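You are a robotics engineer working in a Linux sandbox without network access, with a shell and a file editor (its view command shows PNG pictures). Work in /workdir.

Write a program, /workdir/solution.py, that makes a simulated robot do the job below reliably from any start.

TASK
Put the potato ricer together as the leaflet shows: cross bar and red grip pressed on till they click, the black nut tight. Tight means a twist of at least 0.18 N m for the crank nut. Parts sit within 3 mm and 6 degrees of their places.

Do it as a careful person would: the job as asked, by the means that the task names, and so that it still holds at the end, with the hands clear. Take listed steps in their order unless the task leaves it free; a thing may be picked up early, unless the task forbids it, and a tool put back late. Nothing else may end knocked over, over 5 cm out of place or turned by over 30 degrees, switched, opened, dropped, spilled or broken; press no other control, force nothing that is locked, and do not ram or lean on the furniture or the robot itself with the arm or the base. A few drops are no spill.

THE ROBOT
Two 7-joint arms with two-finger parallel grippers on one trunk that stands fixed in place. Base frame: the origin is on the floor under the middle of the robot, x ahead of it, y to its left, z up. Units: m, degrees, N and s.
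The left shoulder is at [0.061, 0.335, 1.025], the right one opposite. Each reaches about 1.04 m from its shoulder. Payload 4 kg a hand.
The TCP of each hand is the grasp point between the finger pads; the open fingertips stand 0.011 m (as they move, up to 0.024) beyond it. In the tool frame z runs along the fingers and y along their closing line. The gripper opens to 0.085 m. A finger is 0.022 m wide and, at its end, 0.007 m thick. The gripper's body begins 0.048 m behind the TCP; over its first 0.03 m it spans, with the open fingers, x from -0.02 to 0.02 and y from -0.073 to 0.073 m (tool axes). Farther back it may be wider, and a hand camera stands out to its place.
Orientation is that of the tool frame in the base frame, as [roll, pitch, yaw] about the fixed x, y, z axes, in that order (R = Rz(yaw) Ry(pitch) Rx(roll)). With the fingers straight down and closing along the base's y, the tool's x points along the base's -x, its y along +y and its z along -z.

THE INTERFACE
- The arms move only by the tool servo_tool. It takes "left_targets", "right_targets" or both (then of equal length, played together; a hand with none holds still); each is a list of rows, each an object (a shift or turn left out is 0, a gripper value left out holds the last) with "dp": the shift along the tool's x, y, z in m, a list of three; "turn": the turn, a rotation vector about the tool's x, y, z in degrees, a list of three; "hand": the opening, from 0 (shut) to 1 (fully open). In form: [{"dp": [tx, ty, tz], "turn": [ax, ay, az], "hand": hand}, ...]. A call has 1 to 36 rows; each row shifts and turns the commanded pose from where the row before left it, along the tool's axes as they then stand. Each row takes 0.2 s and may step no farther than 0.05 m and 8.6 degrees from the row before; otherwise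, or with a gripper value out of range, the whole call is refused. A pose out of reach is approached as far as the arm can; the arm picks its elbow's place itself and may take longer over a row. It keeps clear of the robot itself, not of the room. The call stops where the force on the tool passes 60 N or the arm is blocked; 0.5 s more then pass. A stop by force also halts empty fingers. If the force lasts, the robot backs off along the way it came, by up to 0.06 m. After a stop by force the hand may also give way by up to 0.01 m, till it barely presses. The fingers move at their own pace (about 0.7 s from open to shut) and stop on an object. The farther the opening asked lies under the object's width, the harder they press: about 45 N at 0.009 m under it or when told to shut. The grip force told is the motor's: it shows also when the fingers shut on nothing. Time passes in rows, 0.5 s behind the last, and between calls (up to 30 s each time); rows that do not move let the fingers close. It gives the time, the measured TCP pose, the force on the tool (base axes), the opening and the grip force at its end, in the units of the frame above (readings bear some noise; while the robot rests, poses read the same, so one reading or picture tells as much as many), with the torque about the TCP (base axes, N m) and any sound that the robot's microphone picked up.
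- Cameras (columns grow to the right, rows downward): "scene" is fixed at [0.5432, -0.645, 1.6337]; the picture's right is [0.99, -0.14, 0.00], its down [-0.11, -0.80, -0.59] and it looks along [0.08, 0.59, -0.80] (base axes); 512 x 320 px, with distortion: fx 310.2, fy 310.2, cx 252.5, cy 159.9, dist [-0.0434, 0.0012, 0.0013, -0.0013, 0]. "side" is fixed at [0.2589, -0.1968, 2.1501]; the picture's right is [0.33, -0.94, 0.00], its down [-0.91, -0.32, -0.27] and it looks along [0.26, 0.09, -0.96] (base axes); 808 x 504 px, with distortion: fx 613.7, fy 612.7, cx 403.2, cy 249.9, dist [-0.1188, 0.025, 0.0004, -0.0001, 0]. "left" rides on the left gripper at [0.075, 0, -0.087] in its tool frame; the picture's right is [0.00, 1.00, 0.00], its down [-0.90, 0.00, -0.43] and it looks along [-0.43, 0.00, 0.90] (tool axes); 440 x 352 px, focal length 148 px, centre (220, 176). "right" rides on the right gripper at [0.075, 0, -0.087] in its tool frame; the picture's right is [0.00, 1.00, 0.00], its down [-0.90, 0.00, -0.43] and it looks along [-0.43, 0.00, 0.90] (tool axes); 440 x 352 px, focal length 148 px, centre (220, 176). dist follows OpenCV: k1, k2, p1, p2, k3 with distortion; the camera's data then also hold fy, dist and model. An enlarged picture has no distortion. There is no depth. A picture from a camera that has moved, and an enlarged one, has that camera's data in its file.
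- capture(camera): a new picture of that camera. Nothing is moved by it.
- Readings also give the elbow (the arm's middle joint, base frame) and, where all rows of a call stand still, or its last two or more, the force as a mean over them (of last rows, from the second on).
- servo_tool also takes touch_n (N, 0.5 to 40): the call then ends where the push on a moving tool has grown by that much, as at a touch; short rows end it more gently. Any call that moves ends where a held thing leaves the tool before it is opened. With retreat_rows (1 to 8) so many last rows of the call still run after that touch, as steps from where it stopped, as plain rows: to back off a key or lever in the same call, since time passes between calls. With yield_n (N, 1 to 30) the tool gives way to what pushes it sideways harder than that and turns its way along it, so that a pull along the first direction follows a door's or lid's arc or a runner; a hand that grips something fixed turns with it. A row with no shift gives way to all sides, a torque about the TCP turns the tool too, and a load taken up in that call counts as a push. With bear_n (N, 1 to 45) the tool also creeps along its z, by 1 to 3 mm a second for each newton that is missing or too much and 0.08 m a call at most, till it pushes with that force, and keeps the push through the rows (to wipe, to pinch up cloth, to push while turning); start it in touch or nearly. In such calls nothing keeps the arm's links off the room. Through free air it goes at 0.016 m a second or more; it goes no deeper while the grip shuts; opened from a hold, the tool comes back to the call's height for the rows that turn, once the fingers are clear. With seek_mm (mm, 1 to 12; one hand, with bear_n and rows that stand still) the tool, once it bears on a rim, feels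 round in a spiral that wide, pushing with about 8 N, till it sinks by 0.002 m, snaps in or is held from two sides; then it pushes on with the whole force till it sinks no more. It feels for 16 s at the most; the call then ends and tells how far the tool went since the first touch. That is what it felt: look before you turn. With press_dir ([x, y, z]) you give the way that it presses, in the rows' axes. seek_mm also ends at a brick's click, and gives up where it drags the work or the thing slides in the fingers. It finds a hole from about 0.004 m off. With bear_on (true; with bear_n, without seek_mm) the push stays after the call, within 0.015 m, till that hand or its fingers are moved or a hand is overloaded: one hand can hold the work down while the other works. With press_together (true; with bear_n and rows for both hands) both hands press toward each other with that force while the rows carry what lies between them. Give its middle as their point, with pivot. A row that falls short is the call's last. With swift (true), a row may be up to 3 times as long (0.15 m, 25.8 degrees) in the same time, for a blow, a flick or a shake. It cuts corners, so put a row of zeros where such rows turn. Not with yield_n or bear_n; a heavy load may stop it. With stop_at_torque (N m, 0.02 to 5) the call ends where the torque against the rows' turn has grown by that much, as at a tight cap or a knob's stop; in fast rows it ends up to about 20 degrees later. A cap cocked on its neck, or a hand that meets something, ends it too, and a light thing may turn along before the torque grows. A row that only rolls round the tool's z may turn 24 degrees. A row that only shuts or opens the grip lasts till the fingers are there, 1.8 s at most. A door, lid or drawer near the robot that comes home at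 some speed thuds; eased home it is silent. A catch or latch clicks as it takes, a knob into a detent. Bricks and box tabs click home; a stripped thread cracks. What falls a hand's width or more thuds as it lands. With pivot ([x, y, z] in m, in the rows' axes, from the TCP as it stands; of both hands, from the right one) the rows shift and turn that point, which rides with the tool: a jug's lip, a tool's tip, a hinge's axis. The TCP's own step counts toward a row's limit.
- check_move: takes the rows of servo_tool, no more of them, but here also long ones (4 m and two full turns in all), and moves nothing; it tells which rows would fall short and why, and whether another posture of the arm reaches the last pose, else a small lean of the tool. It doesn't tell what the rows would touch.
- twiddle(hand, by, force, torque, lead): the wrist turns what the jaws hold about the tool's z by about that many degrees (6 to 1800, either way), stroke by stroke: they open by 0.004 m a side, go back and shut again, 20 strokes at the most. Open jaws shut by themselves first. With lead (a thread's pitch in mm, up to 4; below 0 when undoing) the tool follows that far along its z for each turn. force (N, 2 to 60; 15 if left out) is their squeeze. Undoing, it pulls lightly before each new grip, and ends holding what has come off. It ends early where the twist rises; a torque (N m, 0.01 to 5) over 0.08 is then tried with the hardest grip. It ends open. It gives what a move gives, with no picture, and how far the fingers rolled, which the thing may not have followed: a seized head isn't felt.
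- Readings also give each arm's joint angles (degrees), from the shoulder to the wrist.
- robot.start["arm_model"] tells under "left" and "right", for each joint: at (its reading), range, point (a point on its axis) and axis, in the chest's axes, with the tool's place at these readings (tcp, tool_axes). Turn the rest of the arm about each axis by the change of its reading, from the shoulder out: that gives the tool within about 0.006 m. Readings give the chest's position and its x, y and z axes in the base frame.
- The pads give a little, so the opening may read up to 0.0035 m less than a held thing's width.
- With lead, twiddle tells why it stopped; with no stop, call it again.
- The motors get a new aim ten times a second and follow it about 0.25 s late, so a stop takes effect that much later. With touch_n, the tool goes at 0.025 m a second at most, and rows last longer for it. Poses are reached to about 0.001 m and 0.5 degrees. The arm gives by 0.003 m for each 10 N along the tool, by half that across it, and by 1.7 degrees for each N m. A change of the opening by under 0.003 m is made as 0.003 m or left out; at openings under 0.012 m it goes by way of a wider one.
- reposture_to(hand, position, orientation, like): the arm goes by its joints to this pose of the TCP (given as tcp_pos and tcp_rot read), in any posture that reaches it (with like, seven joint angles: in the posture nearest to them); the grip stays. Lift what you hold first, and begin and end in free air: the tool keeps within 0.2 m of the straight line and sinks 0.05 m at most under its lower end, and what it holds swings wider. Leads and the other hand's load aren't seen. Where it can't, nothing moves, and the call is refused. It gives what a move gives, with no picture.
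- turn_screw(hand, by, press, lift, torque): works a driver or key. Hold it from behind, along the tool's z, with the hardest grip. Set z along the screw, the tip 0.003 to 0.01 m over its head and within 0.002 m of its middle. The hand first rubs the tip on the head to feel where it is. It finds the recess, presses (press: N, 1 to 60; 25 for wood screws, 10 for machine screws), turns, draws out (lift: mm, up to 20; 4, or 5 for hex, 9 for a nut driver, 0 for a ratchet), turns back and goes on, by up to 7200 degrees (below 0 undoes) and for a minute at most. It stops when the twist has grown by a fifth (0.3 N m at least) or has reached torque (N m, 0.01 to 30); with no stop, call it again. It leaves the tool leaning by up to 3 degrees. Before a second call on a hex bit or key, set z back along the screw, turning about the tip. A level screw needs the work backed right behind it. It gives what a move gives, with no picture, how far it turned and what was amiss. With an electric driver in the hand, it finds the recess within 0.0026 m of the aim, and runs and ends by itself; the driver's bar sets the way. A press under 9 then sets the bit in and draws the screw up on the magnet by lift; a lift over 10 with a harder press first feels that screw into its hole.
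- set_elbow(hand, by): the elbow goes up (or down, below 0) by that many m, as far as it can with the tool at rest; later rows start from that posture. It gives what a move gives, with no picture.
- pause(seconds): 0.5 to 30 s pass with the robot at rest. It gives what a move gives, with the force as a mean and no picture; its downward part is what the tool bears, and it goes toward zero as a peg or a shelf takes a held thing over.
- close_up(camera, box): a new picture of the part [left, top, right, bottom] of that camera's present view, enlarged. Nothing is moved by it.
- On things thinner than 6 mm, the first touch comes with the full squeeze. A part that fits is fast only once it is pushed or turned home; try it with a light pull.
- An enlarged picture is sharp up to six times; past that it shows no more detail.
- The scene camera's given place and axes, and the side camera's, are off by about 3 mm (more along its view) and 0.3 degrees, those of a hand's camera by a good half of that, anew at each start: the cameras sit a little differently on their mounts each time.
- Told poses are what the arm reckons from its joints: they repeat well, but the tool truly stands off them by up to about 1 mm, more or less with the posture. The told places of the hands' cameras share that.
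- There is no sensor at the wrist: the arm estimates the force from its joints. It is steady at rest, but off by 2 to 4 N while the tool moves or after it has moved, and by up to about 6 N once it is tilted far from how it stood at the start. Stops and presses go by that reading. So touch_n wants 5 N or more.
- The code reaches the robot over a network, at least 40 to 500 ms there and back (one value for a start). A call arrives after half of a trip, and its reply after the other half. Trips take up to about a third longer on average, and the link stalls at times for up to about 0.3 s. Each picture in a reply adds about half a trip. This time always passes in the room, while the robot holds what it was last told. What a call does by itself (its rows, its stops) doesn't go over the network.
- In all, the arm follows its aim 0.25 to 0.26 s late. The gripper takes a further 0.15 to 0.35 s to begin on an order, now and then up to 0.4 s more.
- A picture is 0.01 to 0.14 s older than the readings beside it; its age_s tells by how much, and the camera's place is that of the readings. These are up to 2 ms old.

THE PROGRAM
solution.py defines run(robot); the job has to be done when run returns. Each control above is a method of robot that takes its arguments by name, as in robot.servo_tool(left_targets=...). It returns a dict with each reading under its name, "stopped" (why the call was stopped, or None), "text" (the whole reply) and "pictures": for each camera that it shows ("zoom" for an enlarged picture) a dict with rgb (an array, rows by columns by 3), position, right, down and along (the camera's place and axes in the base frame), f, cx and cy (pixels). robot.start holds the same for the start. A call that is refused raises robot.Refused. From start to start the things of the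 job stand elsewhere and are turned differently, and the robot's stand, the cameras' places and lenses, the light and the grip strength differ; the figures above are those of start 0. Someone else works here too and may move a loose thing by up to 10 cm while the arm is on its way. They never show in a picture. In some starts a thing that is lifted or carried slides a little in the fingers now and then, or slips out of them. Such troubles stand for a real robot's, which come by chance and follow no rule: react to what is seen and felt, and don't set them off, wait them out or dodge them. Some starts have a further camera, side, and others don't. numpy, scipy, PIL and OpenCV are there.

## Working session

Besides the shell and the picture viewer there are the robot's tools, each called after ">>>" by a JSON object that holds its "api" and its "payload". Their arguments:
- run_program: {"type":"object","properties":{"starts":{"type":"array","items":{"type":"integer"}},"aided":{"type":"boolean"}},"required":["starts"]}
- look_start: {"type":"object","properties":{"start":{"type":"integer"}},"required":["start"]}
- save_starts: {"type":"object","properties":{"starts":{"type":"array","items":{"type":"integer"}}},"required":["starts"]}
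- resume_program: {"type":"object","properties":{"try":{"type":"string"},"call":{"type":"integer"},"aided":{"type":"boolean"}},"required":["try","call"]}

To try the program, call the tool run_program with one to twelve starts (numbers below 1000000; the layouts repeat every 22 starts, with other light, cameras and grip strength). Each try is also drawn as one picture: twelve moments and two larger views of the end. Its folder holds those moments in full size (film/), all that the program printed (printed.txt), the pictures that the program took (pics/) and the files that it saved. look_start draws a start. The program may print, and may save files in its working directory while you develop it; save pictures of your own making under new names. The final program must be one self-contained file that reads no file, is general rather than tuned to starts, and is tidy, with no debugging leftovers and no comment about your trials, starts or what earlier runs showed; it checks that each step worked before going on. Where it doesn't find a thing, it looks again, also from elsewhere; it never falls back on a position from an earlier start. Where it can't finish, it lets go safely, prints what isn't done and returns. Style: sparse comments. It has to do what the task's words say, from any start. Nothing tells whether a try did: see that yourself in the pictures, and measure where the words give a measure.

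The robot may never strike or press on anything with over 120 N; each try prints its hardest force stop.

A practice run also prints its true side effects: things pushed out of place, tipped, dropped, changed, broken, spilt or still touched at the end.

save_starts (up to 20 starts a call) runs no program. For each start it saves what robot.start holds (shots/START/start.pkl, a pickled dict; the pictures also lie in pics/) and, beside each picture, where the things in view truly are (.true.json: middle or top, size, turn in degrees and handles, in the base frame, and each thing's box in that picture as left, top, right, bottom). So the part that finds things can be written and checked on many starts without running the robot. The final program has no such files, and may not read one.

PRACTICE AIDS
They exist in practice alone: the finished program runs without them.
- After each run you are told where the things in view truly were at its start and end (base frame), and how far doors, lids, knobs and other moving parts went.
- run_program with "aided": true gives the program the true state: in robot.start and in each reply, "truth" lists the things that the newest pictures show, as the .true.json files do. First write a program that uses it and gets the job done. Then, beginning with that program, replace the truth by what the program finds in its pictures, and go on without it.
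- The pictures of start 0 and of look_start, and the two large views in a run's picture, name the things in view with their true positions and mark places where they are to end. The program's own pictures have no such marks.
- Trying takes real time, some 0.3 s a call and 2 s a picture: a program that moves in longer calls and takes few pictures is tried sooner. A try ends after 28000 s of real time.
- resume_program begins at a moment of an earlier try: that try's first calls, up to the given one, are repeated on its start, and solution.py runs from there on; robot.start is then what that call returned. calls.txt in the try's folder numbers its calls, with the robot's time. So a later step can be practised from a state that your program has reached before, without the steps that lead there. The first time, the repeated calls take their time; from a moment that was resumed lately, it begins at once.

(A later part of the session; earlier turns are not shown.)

```bash
cd /workdir; ls; wc -l dev/src/*.py dev/debug.py; cat dev/build.sh
```

```text
dev
pics
runs
shots
solution.py
start0
   84 dev/src/10_geom.py
  208 dev/src/20_models.py
  148 dev/src/30_fit.py
  152 dev/src/35_survey.py
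  202 dev/src/40_hand.py
  221 dev/src/50_plan.py
  588 dev/src/60_job.py
   91 dev/debug.py
 1694 total
#!/bin/bash
# build.sh [final | N]  (N = stop after N steps, 0 = all)
cd /workdir
if [ "$1" = final ]; then cat dev/src/*.py > solution.py; else (cat dev/src/*.py dev/debug.py; echo "STOP_AFTER = ${1:-0}") > solution.py; fi
python -c "import ast;ast.parse(open('solution.py').read())" && wc -l solution.py
```

```bash
cd /workdir; cat dev/src/10_geom.py dev/src/20_models.py
```

```text
"""Puts the potato ricer together with two arms, guided by the hand cameras and by touch."""
import functools
import itertools
from collections import namedtuple

import cv2
import numpy as np
from scipy.spatial import ConvexHull, cKDTree
from scipy.spatial.transform import Rotation

TABLE = 0.74
UP = np.array([0.0, 0.0, 1.0])


# ---------------------------------------------------------------- geometry

def unit(angle):
    return np.array([np.cos(np.radians(angle)), np.sin(np.radians(angle)), 0.0])


def wrap(angle, period=360):
    return (angle + period / 2) % period - period / 2


def bearing(v):
    return np.degrees(np.arctan2(v[1], v[0]))


def norm(v):
    return np.linalg.norm(v, axis=-1)


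def at(p, z):
    return np.array([p[0], p[1], z])


def spin(axis, angle):
    return Rotation.from_rotvec(np.asarray(axis, float) * angle, degrees=True).as_matrix()


def pose(p=(0, 0, 0), R=np.eye(3)):
    T = np.eye(4)
    T[:3, :3], T[:3, 3] = R, p
    return T


def upright(p, yaw=0.0):
    return pose(p, spin(UP, yaw))


def inverse(T):
    return pose(-T[:3, :3].T @ T[:3, 3], T[:3, :3].T)


def apply(T, P):
    return np.asarray(P, float) @ T[:3, :3].T + T[:3, 3]


def shifted(T, d):
    return pose(T[:3, 3] + d, T[:3, :3])


def turned(T, centre, axis, angle):
    R = spin(axis, angle)
    return pose(centre + R @ (T[:3, 3] - centre), R @ T[:3, :3])


def yaw_of(T):
    return bearing(T[:3, 0])


def lean_of(T):
    return np.degrees(np.arccos(np.clip(T[2, 2], -1, 1)))


def tool_axes(heading, tilt=0.0, roll=0.0):
    """Fingers down with the camera toward heading; a positive tilt swings the fingers that way."""
    return Rotation.from_euler('ZYX', [heading, -tilt, 180 + roll], degrees=True).as_matrix()


def tool_angles(R, near):
    heading, pitch, roll = Rotation.from_matrix(R).as_euler('ZYX', degrees=True)
    return np.array([near + wrap(heading - near), -pitch, wrap(roll - 180)])


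# ---------------------------------------------------------------- shapes, given in mm

def ring(radius, z, x=0.0, y=0.0, count=None):
    a = np.linspace(0, 2 * np.pi, count or (72 if radius > 30 else 32), endpoint=False)
    return np.c_[x + radius * np.cos(a), y + radius * np.sin(a), np.full(len(a), float(z))]


def lathe(*profile, x=0.0, y=0.0):
    count = 72 if max(r for r, _ in profile) > 30 else 32
    return np.vstack([ring(r, z, x, y, count) for r, z in profile])


def block(xs, ys, zs):
    return np.array(list(itertools.product(xs, ys, zs)), float)


def rod(a, b, radius):
    a, b = np.array(a, float), np.array(b, float)
    across = np.linalg.svd((b - a)[None])[2][1:]
    section = ring(radius, 0, count=16)[:, :2] @ across
    return np.vstack([a + section, b + section])


def loop(points):
    return np.vstack([points, points[:1]])


def spaced(a, b, counts):
    """Points spread along the segments a-b, and the segment that each lies on."""
    index = np.repeat(np.arange(len(a)), counts)
    share = (np.arange(len(index)) - np.repeat(np.cumsum(counts) - counts, counts) + 0.5) / counts[index]
    return a[index] + (b - a)[index] * share[:, None], index


class Solid:
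    def __init__(self, points):
        points = np.asarray(points, float) / 1000
        hull = ConvexHull(points)
        self.corners = points[hull.vertices]
        self.planes = np.unique(hull.equations.round(6), axis=0)
        self.triangles = points[hull.simplices]
        normals, edges = hull.equations[:, :3], []
        for i, k in itertools.product(range(len(normals)), range(3)):
            j = hull.neighbors[i, k]
            if i < j and normals[i] @ normals[j] < 0.9999:
                edges.append([*np.delete(self.triangles[i], k, axis=0), normals[i], normals[j]])
        self.edges = np.array(edges)

    def hides(self, points, eye):
        depth = points @ self.planes[:, :3].T + self.planes[:, 3] + 2e-4
        rate = (eye - points) @ self.planes[:, :3].T
        reach = -depth / np.where(np.abs(rate) < 1e-12, 1e-12, rate)
        enter = np.where(rate < 0, reach, 0).max(1, initial=0)
        return enter < np.where(rate >= 0, reach, 1).min(1, initial=1)

    def skin(self, step):
        found = [self.corners]
        for a, b, c in self.triangles:
            n = int(max(norm(b - a), norm(c - a), norm(c - b)) / step) + 1
            u, v = np.array([(i, j) for i in range(n + 1) for j in range(n + 1 - i)]).T / n
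            found.append(a + u[:, None] * (b - a) + v[:, None] * (c - a))
        return np.vstack(found)


class Model:
    """Convex solids whose edges show, plain ones whose edges don't, and further lines."""

    def __init__(self, solids=(), plain=(), lines=(), hollow=None):
        drawn = [Solid(s) for s in solids]
        self.solids = drawn + [Solid(s) for s in plain]
        edges = [s.edges for s in drawn]
        for line in lines:
            line = np.asarray(line, float) / 1000
            edges.append(np.stack([line[:-1], line[1:], 0 * line[1:], 0 * line[1:]], 1))
        self.edges = np.concatenate(edges) if edges else np.zeros((0, 4, 3))
        self.corners = np.vstack([s.corners for s in self.solids] + [self.edges[:, 0], self.edges[:, 1]])
        self.middle = (self.corners.min(0) + self.corners.max(0)) / 2
        self.radius = norm(self.corners - self.middle).max()
        self.hollow, self._skin = hollow, None

    @property
    def skin(self):
        if self._skin is None:
            step = 0.003 if self.radius < 0.11 else 0.005 if self.radius < 0.2 else 0.012
            points = np.vstack([s.skin(step) for s in self.solids])
            if self.hollow:
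                points = points[~self.hollow(points)]
            self._skin = points[np.unique(np.round(points / step), axis=0, return_index=True)[1]]
        return self._skin

    def hides(self, T, points, eye):
        back = inverse(T)
        points, eye = apply(back, points), apply(back, eye)
        hidden = np.zeros(len(points), bool)
        for solid in self.solids:
            hidden |= solid.hides(points, eye)
        return hidden

    def outline(self, T, eye, spacing):
        """Points and tangents, in the model's frame, of the edges that face the eye."""
        eye = apply(inverse(T), eye)
        a, b, n1, n2 = self.edges.transpose(1, 0, 2)
        sight = eye - (a + b) / 2
        f1, f2 = (n1 * sight).sum(1) > 0, (n2 * sight).sum(1) > 0
        keep = (f1 != f2) | (f1 & ((n1 * n2).sum(1) < 0.8)) | (norm(n1) == 0)
        a, b, sight = a[keep], b[keep], sight[keep]
        ends = np.cumsum(norm(np.cross(b - a, sight)) / norm(sight) ** 2 / spacing).astype(int)
        points, index = spaced(a, b, np.diff(ends, prepend=0))
        seen = ~self.hides(np.eye(4), points, eye)
        return points[seen], ((b - a) / norm(b - a)[:, None])[index][seen]


def blades():
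    pieces, lines = [], []
    for start in (0, 180):
        def rim(radius, share, lift=0.0):
            return at(radius * unit(start + 120 * share), 3.5 + 16 * share + lift)
        shares = np.linspace(0, 1, 13)
        for k in (0, 4, 8):
            pieces.append([rim(r, s, dz) for r in (11, 53) for s in shares[k:k + 5] for dz in (-2.5, -1)])
        lines.append([rim(12, 0)] + [rim(53, s) for s in shares] + [rim(12, 1)])
    return pieces, lines


def legs():
    pieces = []
    for angle in (30, 150, 270):
        d = unit(angle)
        pieces += [lathe((9, 0), (9, 6), x=100 * d[0], y=100 * d[1]), rod(at(100 * d, 5), at(96 * d, 32), 3.5),
                   rod(at(96 * d, 32), at(68 * d, 50), 3.5)]
    return pieces


SHAFT_TOP = [lathe((5, 27), (5, 86)), block((-4, 4), (-4, 4), (86, 96)), lathe((3, 96), (3, 108.4), (2.4, 109))]
HANDLE = [rod((-104, 0, 80), (-195, 0, 80), 11), rod((-84, 0, 80), (-104, 0, 80), 4)]
RIM = [loop(ring(92.3, 104)), loop(ring(88, 104))]
RIM_MODEL = Model(plain=[lathe((1, 0), (1, 1))], lines=RIM)
PIN_MODEL = Model([lathe((4, 6), (4, 27), (3, 28), x=72)])
SHAFT_MODEL = Model([lathe((5, 76), (5, 86))] + SHAFT_TOP[1:])
MODELS = {
    'bowl': Model(HANDLE + legs(), [lathe((54, 27), (63, 28), (92.3, 104))], RIM,
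                  hollow=lambda p: (p[:, 2] > 0.1035) & (norm(p[:, :2]) < 0.087)),
    'disc': Model([lathe((59, 0), (59, 3)), lathe((7, 3), (7, 21), (5, 23))]),
    'paddle': Model([lathe((12, 0), (12, 27))] + SHAFT_TOP, *blades()),
    'spring': Model([lathe((8.5, 1), (8.5, 40))], lines=[loop(ring(6.1, 40))]),
    'bar': Model([block((-98, 98), (-11, 11), (11, 14)), lathe((11, 14), (11, 24))],
                 [block((s * 92, s * 98), (-11, 11), (0, 11)) for s in (-1, 1)], [loop(ring(5.75, 24))]),
    'crank': Model([lathe((11, 0), (11, 12)), np.vstack([block((8,), (-8, 8), (0, 6)), lathe((8, 0), (8, 6), x=72)]),
                    lathe((4, 6), (4, 27), (3, 28), x=72)], lines=[loop(ring(6.15, 12, count=8)[1::2])]),
    'nut': Model([lathe((14.7, 0), (14.7, 14.5), (13, 18))]),
    'grip': Model([lathe((9.5, 0), (12.5, 12), (14, 26), (11, 35), (6, 38.2), (0.5, 39))]),
}


def finger_reach(gap):
    """How far the fingertips stand beyond the TCP."""
    return np.interp(gap, [0.021, 0.030, 0.042, 0.059, 0.085], [0.024, 0.0236, 0.0224, 0.019, 0.011])


def hand_boxes(gap):
    """The gripper as boxes (low and high corner) in the tool frame; the first two are the pads."""
    g, tip = gap * 500, finger_reach(gap) * 1000
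    sided = [(11, g, g + 7, tip - 38, tip), (7.5, g + 6, g + 13, tip - 46, tip - 8),
             (20, 0.8 * g + 3, g + 28, tip - 62, tip - 42), (20, 0, 0.5 * g + 48, tip - 80, tip - 62),
             (20, 0, 0.3 * g + 63, -112, tip - 80)]
    boxes = [((-x, min(s * a, s * b), z0), (x, max(s * a, s * b), z1)) for x, a, b, z0, z1 in sided for s in (1, -1)]
    boxes += [((-32, -32, -100), (32, 32, -54)), ((-44, -44, -380), (44, 44, -92)), ((38, -15, -120), (102, 15, -82)),
              ((-58, -25, -128), (-34, 25, -84)), ((38, -47, -185), (84, 47, -138))]
    return np.array(boxes) / 1000


@functools.lru_cache(None)
def hand_model(gap_mm, count=None):
    return Model(plain=[block(*(1000 * box.T + [-0.5, 0.5])) for box in hand_boxes(gap_mm / 1000)[:count]])


def pad_model(gap):
    g, corner = gap * 500 - 0.4, np.radians([0, 22.5, 45, 67.5, 90])
    half = [(10.8, -26.5)] + [(6 + 4.8 * np.cos(a), 6.2 + 4.8 * np.sin(a)) for a in corner]
    profile = half + [(-x, z) for x, z in half]
    return Model([[(x, s * y, z) for x, z in profile for y in (g, g + 6.7)] for s in (-1, 1)],
                 lines=[[(x, s * (g + 1.7), z) for x, z in half[:4]] for s in (-1, 1)])


def resting(name, R):
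    """The pose of a part that lies in the attitude R with its middle over the origin."""
    model = MODELS[name]
    return pose(at(-R @ model.middle, TABLE - (model.corners @ R[2]).min()), R)


def tipped(angle):
    return spin((0, 1, 0), -angle)


STANDING = np.eye(3)
# For each way that a part can lie: its attitude, and the yaws that look different.
RESTS = {
    'disc': [(STANDING, [0])],
    'paddle': [(STANDING, range(0, 180, 15))],
    'bar': [(STANDING, range(0, 180, 6))],
    'crank': [(STANDING, range(0, 360, 10))],
    'grip': [(tipped(83), range(0, 360, 20)), (STANDING, [0])],
    'nut': [(STANDING, [0])],
    'spring': [(STANDING, [0])],
}
COLOURS = {'grip': 'red', 'nut': 'black'}
```

```bash
cd /workdir; cat dev/src/30_fit.py dev/src/35_survey.py
```

```text
# ---------------------------------------------------------------- fitting models to pictures

DIRECTIONS = 12


class View:
    def __init__(self, picture, eye=None, blockers=()):
        self.rgb = np.asarray(picture['rgb'])
        self.eye = np.asarray(picture['position'] if eye is None else eye, float)
        self.axes = np.array([picture['right'], picture['down'], picture['along']], float)
        self.f, self.centre = picture['f'], np.array([picture['cx'], picture['cy']]) - 0.5
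        self.size = np.array(self.rgb.shape[1::-1])
        self.blockers = list(blockers)
        self._edges = {}

    def project(self, points):
        local = (points - self.eye) @ self.axes.T
        return self.centre + self.f * local[..., :2] / np.maximum(local[..., 2:], 1e-3)

    def on_plane(self, pixels, z):
        pixels = np.asarray(pixels, float)
        ray = np.concatenate([(pixels - self.centre) / self.f, np.ones(pixels.shape[:-1] + (1,))], -1) @ self.axes
        return self.eye + ray * (z - self.eye[2]) / np.minimum(ray[..., 2:], -1e-3)

    def shows(self, points, others=()):
        pixels = self.project(points)
        seen = ((pixels > 3) & (pixels < self.size - 4)).all(-1)
        for model, T in (*self.blockers, *others):
            seen[seen] = ~model.hides(T, points[seen], self.eye)
        return seen

    def edges(self, slack):
        """Edge strength for each direction, stacked; slack (pixels) widens the ridges."""
        if slack not in self._edges:
            self._edges[slack] = self._spread(slack) if slack else self._ridges()
        return self._edges[slack]

    def _ridges(self):
        r, g, b = cv2.split(cv2.GaussianBlur(np.log(self.rgb.astype(np.float32) + 30), (0, 0), 0.9))
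        channels = cv2.merge([(r + g + b) / 3, (r + g) / 2 - b, 0.7 * (r - g)])
        gx, gy = (cv2.Scharr(channels, cv2.CV_32F, *d) / 32 for d in ((1, 0), (0, 1)))
        xx, xy, yy = (gx * gx).sum(2), (gx * gy).sum(2), (gy * gy).sum(2)
        strength = np.sqrt(xx + yy)
        scale = cv2.GaussianBlur(cv2.dilate(strength, np.ones((5, 5))), (0, 0), 1) + 2.5 * np.median(strength) + 0.004
        along = []
        for k in range(DIRECTIONS):
            c, s = (float(v) for v in unit(180 * k / DIRECTIONS)[:2])
            along.append(np.sqrt(np.maximum(c * c * xx + 2 * c * s * xy + s * s * yy, 0)))
        return np.vstack([np.maximum(along[k] - along[k - DIRECTIONS // 2], 0) / scale for k in range(DIRECTIONS)])

    def _spread(self, slack):
        disk = cv2.getStructuringElement(cv2.MORPH_ELLIPSE, (2 * slack - 1,) * 2)
        return cv2.GaussianBlur(cv2.dilate(self.edges(0), disk), (0, 0), 0.6 * slack)

    def respond(self, points, tangents, slack):
        pixels = self.project(points)
        run = self.project(points + 1e-4 * tangents) - pixels
        k = np.round(np.arctan2(run[..., 0], -run[..., 1]) / np.pi * DIRECTIONS) % DIRECTIONS
        inside = ((pixels > 1) & (pixels < self.size - 2)).all(-1)
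        u, v = pixels[..., 0].astype(np.float32), (pixels[..., 1] + k * self.size[1]).astype(np.float32)
        return cv2.remap(self.edges(slack), u, v, cv2.INTER_LINEAR) * inside


class Fit:
    """Searches the pose in which a model's edges lie best on the edges of one or more views.

    shifts and turns list the freedoms as (direction, range in m) and (axis, range in degrees).
    """

    def __init__(self, views, model, T, shifts, turns=(), others=(), pivot=None, stiffness=0.02):
        self.views, self.model, self.others, self.stiffness = views, model, others, stiffness
        self.start, self.pivot = T, apply(T, model.middle) if pivot is None else pivot
        self.moves = np.array([np.r_[np.multiply(d, r), 0, 0, 0] for d, r in shifts] +
                              [np.r_[0, 0, 0, np.multiply(a, np.radians(r))] for a, r in turns])
        self.T, self.score, self.seen = T, 0.0, 0.0
        if self._sample(T):
            self._search()

    def _poses(self, values):
        move = values @ self.moves
        R = Rotation.from_rotvec(move[:, 3:]).as_matrix()
        return R @ self.start[:3, :3], self.pivot + move[:, :3] + R @ (self.start[:3, 3] - self.pivot)

    def _sample(self, T):
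        self.samples, total = [], 0
        for view in self.views:
            points, tangents = self.model.outline(T, view.eye, 2.5 / view.f)
            seen = np.flatnonzero(view.shows(apply(T, points), self.others))
            total += len(points)
            if len(seen):
                self.samples.append((view, points[seen], tangents[seen]))
        count = sum(len(s[1]) for s in self.samples)
        self.seen = count / max(total, 1)
        return count >= 8

    def _rate(self, values, slack):
        R, p = self._poses(values)
        R, responses = R.transpose(0, 2, 1), []
        thin = 1 + sum(len(s[1]) for s in self.samples) // (120 if slack else 500)
        for view, points, tangents in self.samples:
            responses.append(view.respond(points[::thin] @ R + p[:, None], tangents[::thin] @ R, slack))
        return np.hstack(responses).mean(1) - self.stiffness * (values ** 2).sum(1)

    def _pixels(self):
        """How far the edges travel over the range of each freedom."""
        R, p = self._poses(0.01 * np.eye(len(self.moves)))
        travel = [norm(v.project(pts @ R.transpose(0, 2, 1) + p[:, None]) - v.project(apply(self.start, pts)))
                  for v, pts, _ in self.samples]
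        return np.maximum(100 * np.percentile(np.hstack(travel), 80, axis=1), 1.0)

    def _climb(self, value, step, slack, rounds):
        around = np.array(list(itertools.product((0, -1, 1), repeat=len(value))))
        for _ in range(rounds):
            values = np.clip(value + around * step, -1.2, 1.2)
            rates = self._rate(values, slack)
            value = values[rates.argmax()]
            if rates.argmax() == 0:
                break
        return value, rates.max()

    def _search(self):
        pixels = self._pixels()
        slack = next((s for s in (2, 4, 8) if np.prod(2 * np.ceil(pixels / (1.5 * s)) + 1) < 12000), 16)
        axes = [np.linspace(-1, 1, 2 * int(np.ceil(n / (1.5 * slack))) + 1) for n in pixels]
        grid = np.array(list(itertools.product(*axes)))
        rates = np.concatenate([self._rate(part, slack) for part in np.array_split(grid, 1 + len(grid) // 2000)])
        tried = []
        for _ in range(min(len(grid), 3 + slack)):
            value = grid[rates.argmax()]
            rates[np.abs((grid - value) * pixels).max(1) < 2 * slack] = -9
            for s in (8, 4, 2):
                if s <= slack:
                    value, _ = self._climb(value, 0.6 * s / pixels, s, 4)
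            tried.append(self._climb(value, 0.7 / pixels, 0, 6))
        value = max(tried, key=lambda t: t[1])[0]
        for step in (0.5, 0.2, 0.07):
            self.T = pose(*[x[0] for x in self._poses(value[None])][::-1])
            if not self._sample(self.T):
                return
            value, rate = self._climb(value, step / pixels, 0, 12)
        self.T = pose(*[x[0] for x in self._poses(value[None])][::-1])
        self.score = rate + self.stiffness * (value ** 2).sum()


def level(reach):
    return [((1, 0, 0), reach), ((0, 1, 0), reach)]


# ---------------------------------------------------------------- finding things on the table

def silhouette(view, model, T, grow=0):
    mask = np.zeros(view.size[::-1], np.uint8)
    for solid in model.solids:
        corners = apply(T, solid.corners)
        if ((corners - view.eye) @ view.axes[2]).max() > 0:
            pixels = np.clip(view.project(corners), -4000, 4000).astype(np.float32)
            cv2.fillConvexPoly(mask, np.round(cv2.convexHull(pixels) * 16).astype(np.int32), 1, shift=4)
    return cv2.dilate(mask, np.ones((2 * grow + 1,) * 2)) if grow else mask


def colour_maps(view):
    """Soft masks of what differs in colour from the table top, and a mask of the top itself."""
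    r, g, b = cv2.split(np.log(cv2.GaussianBlur(view.rgb.astype(np.float32), (0, 0), 0.6) + 8))
    yellow, redness = (r + g) / 2 - b, r - g
    likely = (yellow > 0.3) & (redness < 0.4 * yellow)
    if likely.mean() < 0.02:
        likely[:] = True
    yellow, redness, light = yellow / np.median(yellow[likely]), redness - np.median(redness[likely]), g - np.median(g[likely])
    red = np.clip((redness - 0.35) / 0.2, 0, 1)
    grey = np.clip((0.8 - yellow) / 0.25, 0, 1) * (1 - red)
    dark = np.clip((-0.55 - light) / 0.25, 0, 1)
    return {'red': red, 'black': np.maximum(grey, np.clip((-0.9 - light) / 0.2, 0, 1) * (1 - red)) * dark,
            'metal': grey * (1 - 0.6 * dark), 'any': np.maximum(red, grey), 'top': (yellow > 0.8) & (np.abs(redness) < 0.12)}


class Survey:
    """What a set of wide views shows. Each thing found is struck out of the views."""

    def __init__(self, views):
        self.views, self.maps, self.open, self.spots = views, [colour_maps(v) for v in views], [], []
        top = []
        for view, maps in zip(views, self.maps):
            v, u = np.mgrid[:view.size[1], :view.size[0]]
            self.spots.append(view.on_plane(np.dstack([u, v]), TABLE)[..., :2])
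            count, labels, stats, _ = cv2.connectedComponentsWithStats(cv2.erode(maps['top'].astype(np.uint8), np.ones((3, 3))))
            if count > 1:
                top.append(self.spots[-1][labels == 1 + stats[1:, cv2.CC_STAT_AREA].argmax()][::3])
        corners = cv2.convexHull(np.vstack(top).astype(np.float32))
        self.table = ConvexHull(cv2.approxPolyDP(corners, 0.003, True)[:, 0]).equations
        for view, spots in zip(views, self.spots):
            free = self.inside(spots) > 0.001
            for model, T in view.blockers:
                free &= silhouette(view, model, T, 2) == 0
            self.open.append(free.astype(np.float32))

    def inside(self, points):
        """How far points lie within the outline of the table."""
        return -(points[..., :2] @ self.table[:, :2].T + self.table[:, 2]).max(-1)

    def strike(self, model, T, grow=3):
        for view, free in zip(self.views, self.open):
            free[silhouette(view, model, T, grow) > 0] = 0

    def bowl(self):
        circle = np.vstack([ring(r, 104, count=24) for r in (88, 92.3)]) / 1000
        tangents = np.cross(UP, circle) / 0.09
        places = np.array([(x, y, TABLE) for x in np.arange(0.45, 1.05, 0.006) for y in np.arange(-0.5, 0.5, 0.006)])
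        rates = sum(v.respond(places[:, None] + circle, np.broadcast_to(tangents, (len(places), 48, 3)), 4).mean(1) for v in self.views)
        fits = []
        for _ in range(3):
            place = places[rates.argmax()]
            rates[norm(places - place) < 0.03] = 0
            fits.append(Fit(self.views, RIM_MODEL, pose(place), level(0.01)))
        best = max(fits, key=lambda f: f.score)
        grasp = np.linspace((-0.110, 0, 0.08), (-0.19, 0, 0.08), 12)
        yaws = np.arange(0, 360, 2.0)
        points = np.array([apply(upright(best.T[:3, 3], yaw), grasp) for yaw in yaws])
        red = sum(cv2.remap(cv2.GaussianBlur(m['red'], (0, 0), 4), *v.project(points).astype(np.float32).transpose(2, 0, 1), cv2.INTER_LINEAR).mean(1)
                  for v, m in zip(self.views, self.maps))
        if best.score < 0.25 or red.max() < 0.3:
            return None
        return Fit(self.views, MODELS['bowl'], upright(best.T[:3, 3], yaws[red.argmax()]), level(0.003), [(UP, 3)], pivot=best.T[:3, 3]).T

    def leaflet(self):
        """The leaning board as a wedge behind the longest straight edge of any large patch."""
        border = []
        for maps, free, spots in zip(self.maps, self.open, self.spots):
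            patch = cv2.morphologyEx(((maps['any'] > 0.5) * free).astype(np.uint8), cv2.MORPH_OPEN, np.ones((5, 5)))
            count, labels, stats, _ = cv2.connectedComponentsWithStats(patch)
            beside = cv2.dilate(maps['top'].astype(np.uint8), np.ones((5, 5))) > 0
            for k in range(1, count):
                blob = spots[labels == k]
                if cv2.contourArea(cv2.convexHull(blob.astype(np.float32))) > 0.016 and np.ptp(blob, axis=0).max() > 0.16:
                    border.append(spots[(labels == k) & beside & (self.inside(spots) > 0.02)])
        border = np.vstack(border) if border else np.zeros((0, 2))
        if len(border) < 50:
            return None
        best = (0,)
        for yaw in np.arange(-60, 60.0):
            depth = border @ unit(yaw)[:2]
            counts, steps = np.histogram(depth, np.arange(depth.min() - 0.004, depth.max() + 0.008, 0.004))
            counts = counts[1:] + counts[:-1]
            best = max(best, (counts.max(), yaw, steps[counts.argmax() + 1]))
        _, yaw, front = best
        along = border[np.abs(border @ unit(yaw)[:2] - front) < 0.005] @ unit(yaw + 90)[:2]
        ends = 1000 * np.percentile(along, [0.5, 99.5]) + [-5, 5]
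        wedge = Model(plain=[[(x, y, z) for x, z in ((-3, 0), (178, 272), (250, 0)) for y in ends]])
        return wedge, upright(at(front * unit(yaw), TABLE), yaw)

    def match(self, name, T):
        """Share of the part's outline that is filled and free around, and the most that a view shows of it."""
        gain = area = most = 0.0
        for view, maps, free in zip(self.views, self.maps, self.open):
            body = silhouette(view, MODELS[name], T)
            if not body.any():
                continue
            rim = cv2.dilate(body, np.ones((7, 7))) - cv2.dilate(body, np.ones((3, 3)))
            shown = (body * free).sum()
            gain += (body * free * maps[COLOURS.get(name, 'metal')]).sum() - (rim * free * maps['any']).sum()
            area += shown
            most = max(most, shown / body.sum() * view.shows(apply(T, MODELS[name].corners)).mean())
        return gain / max(area, 1), most

    def part(self, name, not_at=()):
        model, found = MODELS[name], []
        for view, maps, free in zip(self.views, self.maps, self.open):
            own, other = maps[COLOURS.get(name, 'metal')] * free, maps['any'] * free
            count, labels, stats, centres = cv2.connectedComponentsWithStats(cv2.dilate((own > 0.5).astype(np.uint8), np.ones((3, 3))))
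            for k in range(1, count):
                for R, yaws in RESTS[name]:
                    rest = resting(name, R)
                    spot = view.on_plane(centres[k], apply(rest, model.middle)[2])
                    poses = [upright(at(spot, 0), yaw) @ rest for yaw in yaws]
                    if 0.3 < stats[k, cv2.CC_STAT_AREA] / max(silhouette(view, model, poses[0]).sum(), 1) < 60:
                        found.append(max((self._slide(view, model, T, own, other, free, stats[k]) for T in poses), key=lambda f: f[0]))
        rated = []
        for _, T, view in sorted(found, key=lambda f: -f[0])[:6]:
            if all(norm(apply(T, model.middle) - p) > 0.015 for p in not_at):
                for option in (T, Fit([view], model, T, level(0.003), [(UP, 6)]).T):
                    quality, shown = self.match(name, option)
                    rated.append((quality * min(1, shown / 0.5), option))
        return max(rated, key=lambda r: r[0], default=(0, None))

    @staticmethod
    def _slide(view, model, T, own, other, free, box):
        """Slides the outline of a part in the pose T over a patch."""
        middle = apply(T, model.middle)
        half = int(np.abs(view.project(apply(T, model.corners)) - view.project(middle)).max()) + 5
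        centre = np.round(view.project(middle))
        body = cv2.getRectSubPix(np.pad(silhouette(view, model, T), 1), (2 * half + 1,) * 2, tuple(centre + 1), patchType=cv2.CV_32F)
        rim = cv2.dilate(body, np.ones((7, 7))) - cv2.dilate(body, np.ones((3, 3)))
        pad = half + half // 2
        window = np.s_[box[1]:box[1] + box[3] + 2 * pad, box[0]:box[0] + box[2] + 2 * pad]
        filled, around = (np.pad(m, pad)[window] for m in (own - 0.35 * free, other))
        gain = cv2.matchTemplate(filled, body, cv2.TM_CCORR) - cv2.matchTemplate(around, rim, cv2.TM_CCORR)
        _, best, _, place = cv2.minMaxLoc(gain)
        pixel = view.project(middle) + np.array(place) + box[:2] - pad + half - centre
        return best / max(body.sum(), 1), shifted(T, view.on_plane(pixel, middle[2]) - middle), view
```

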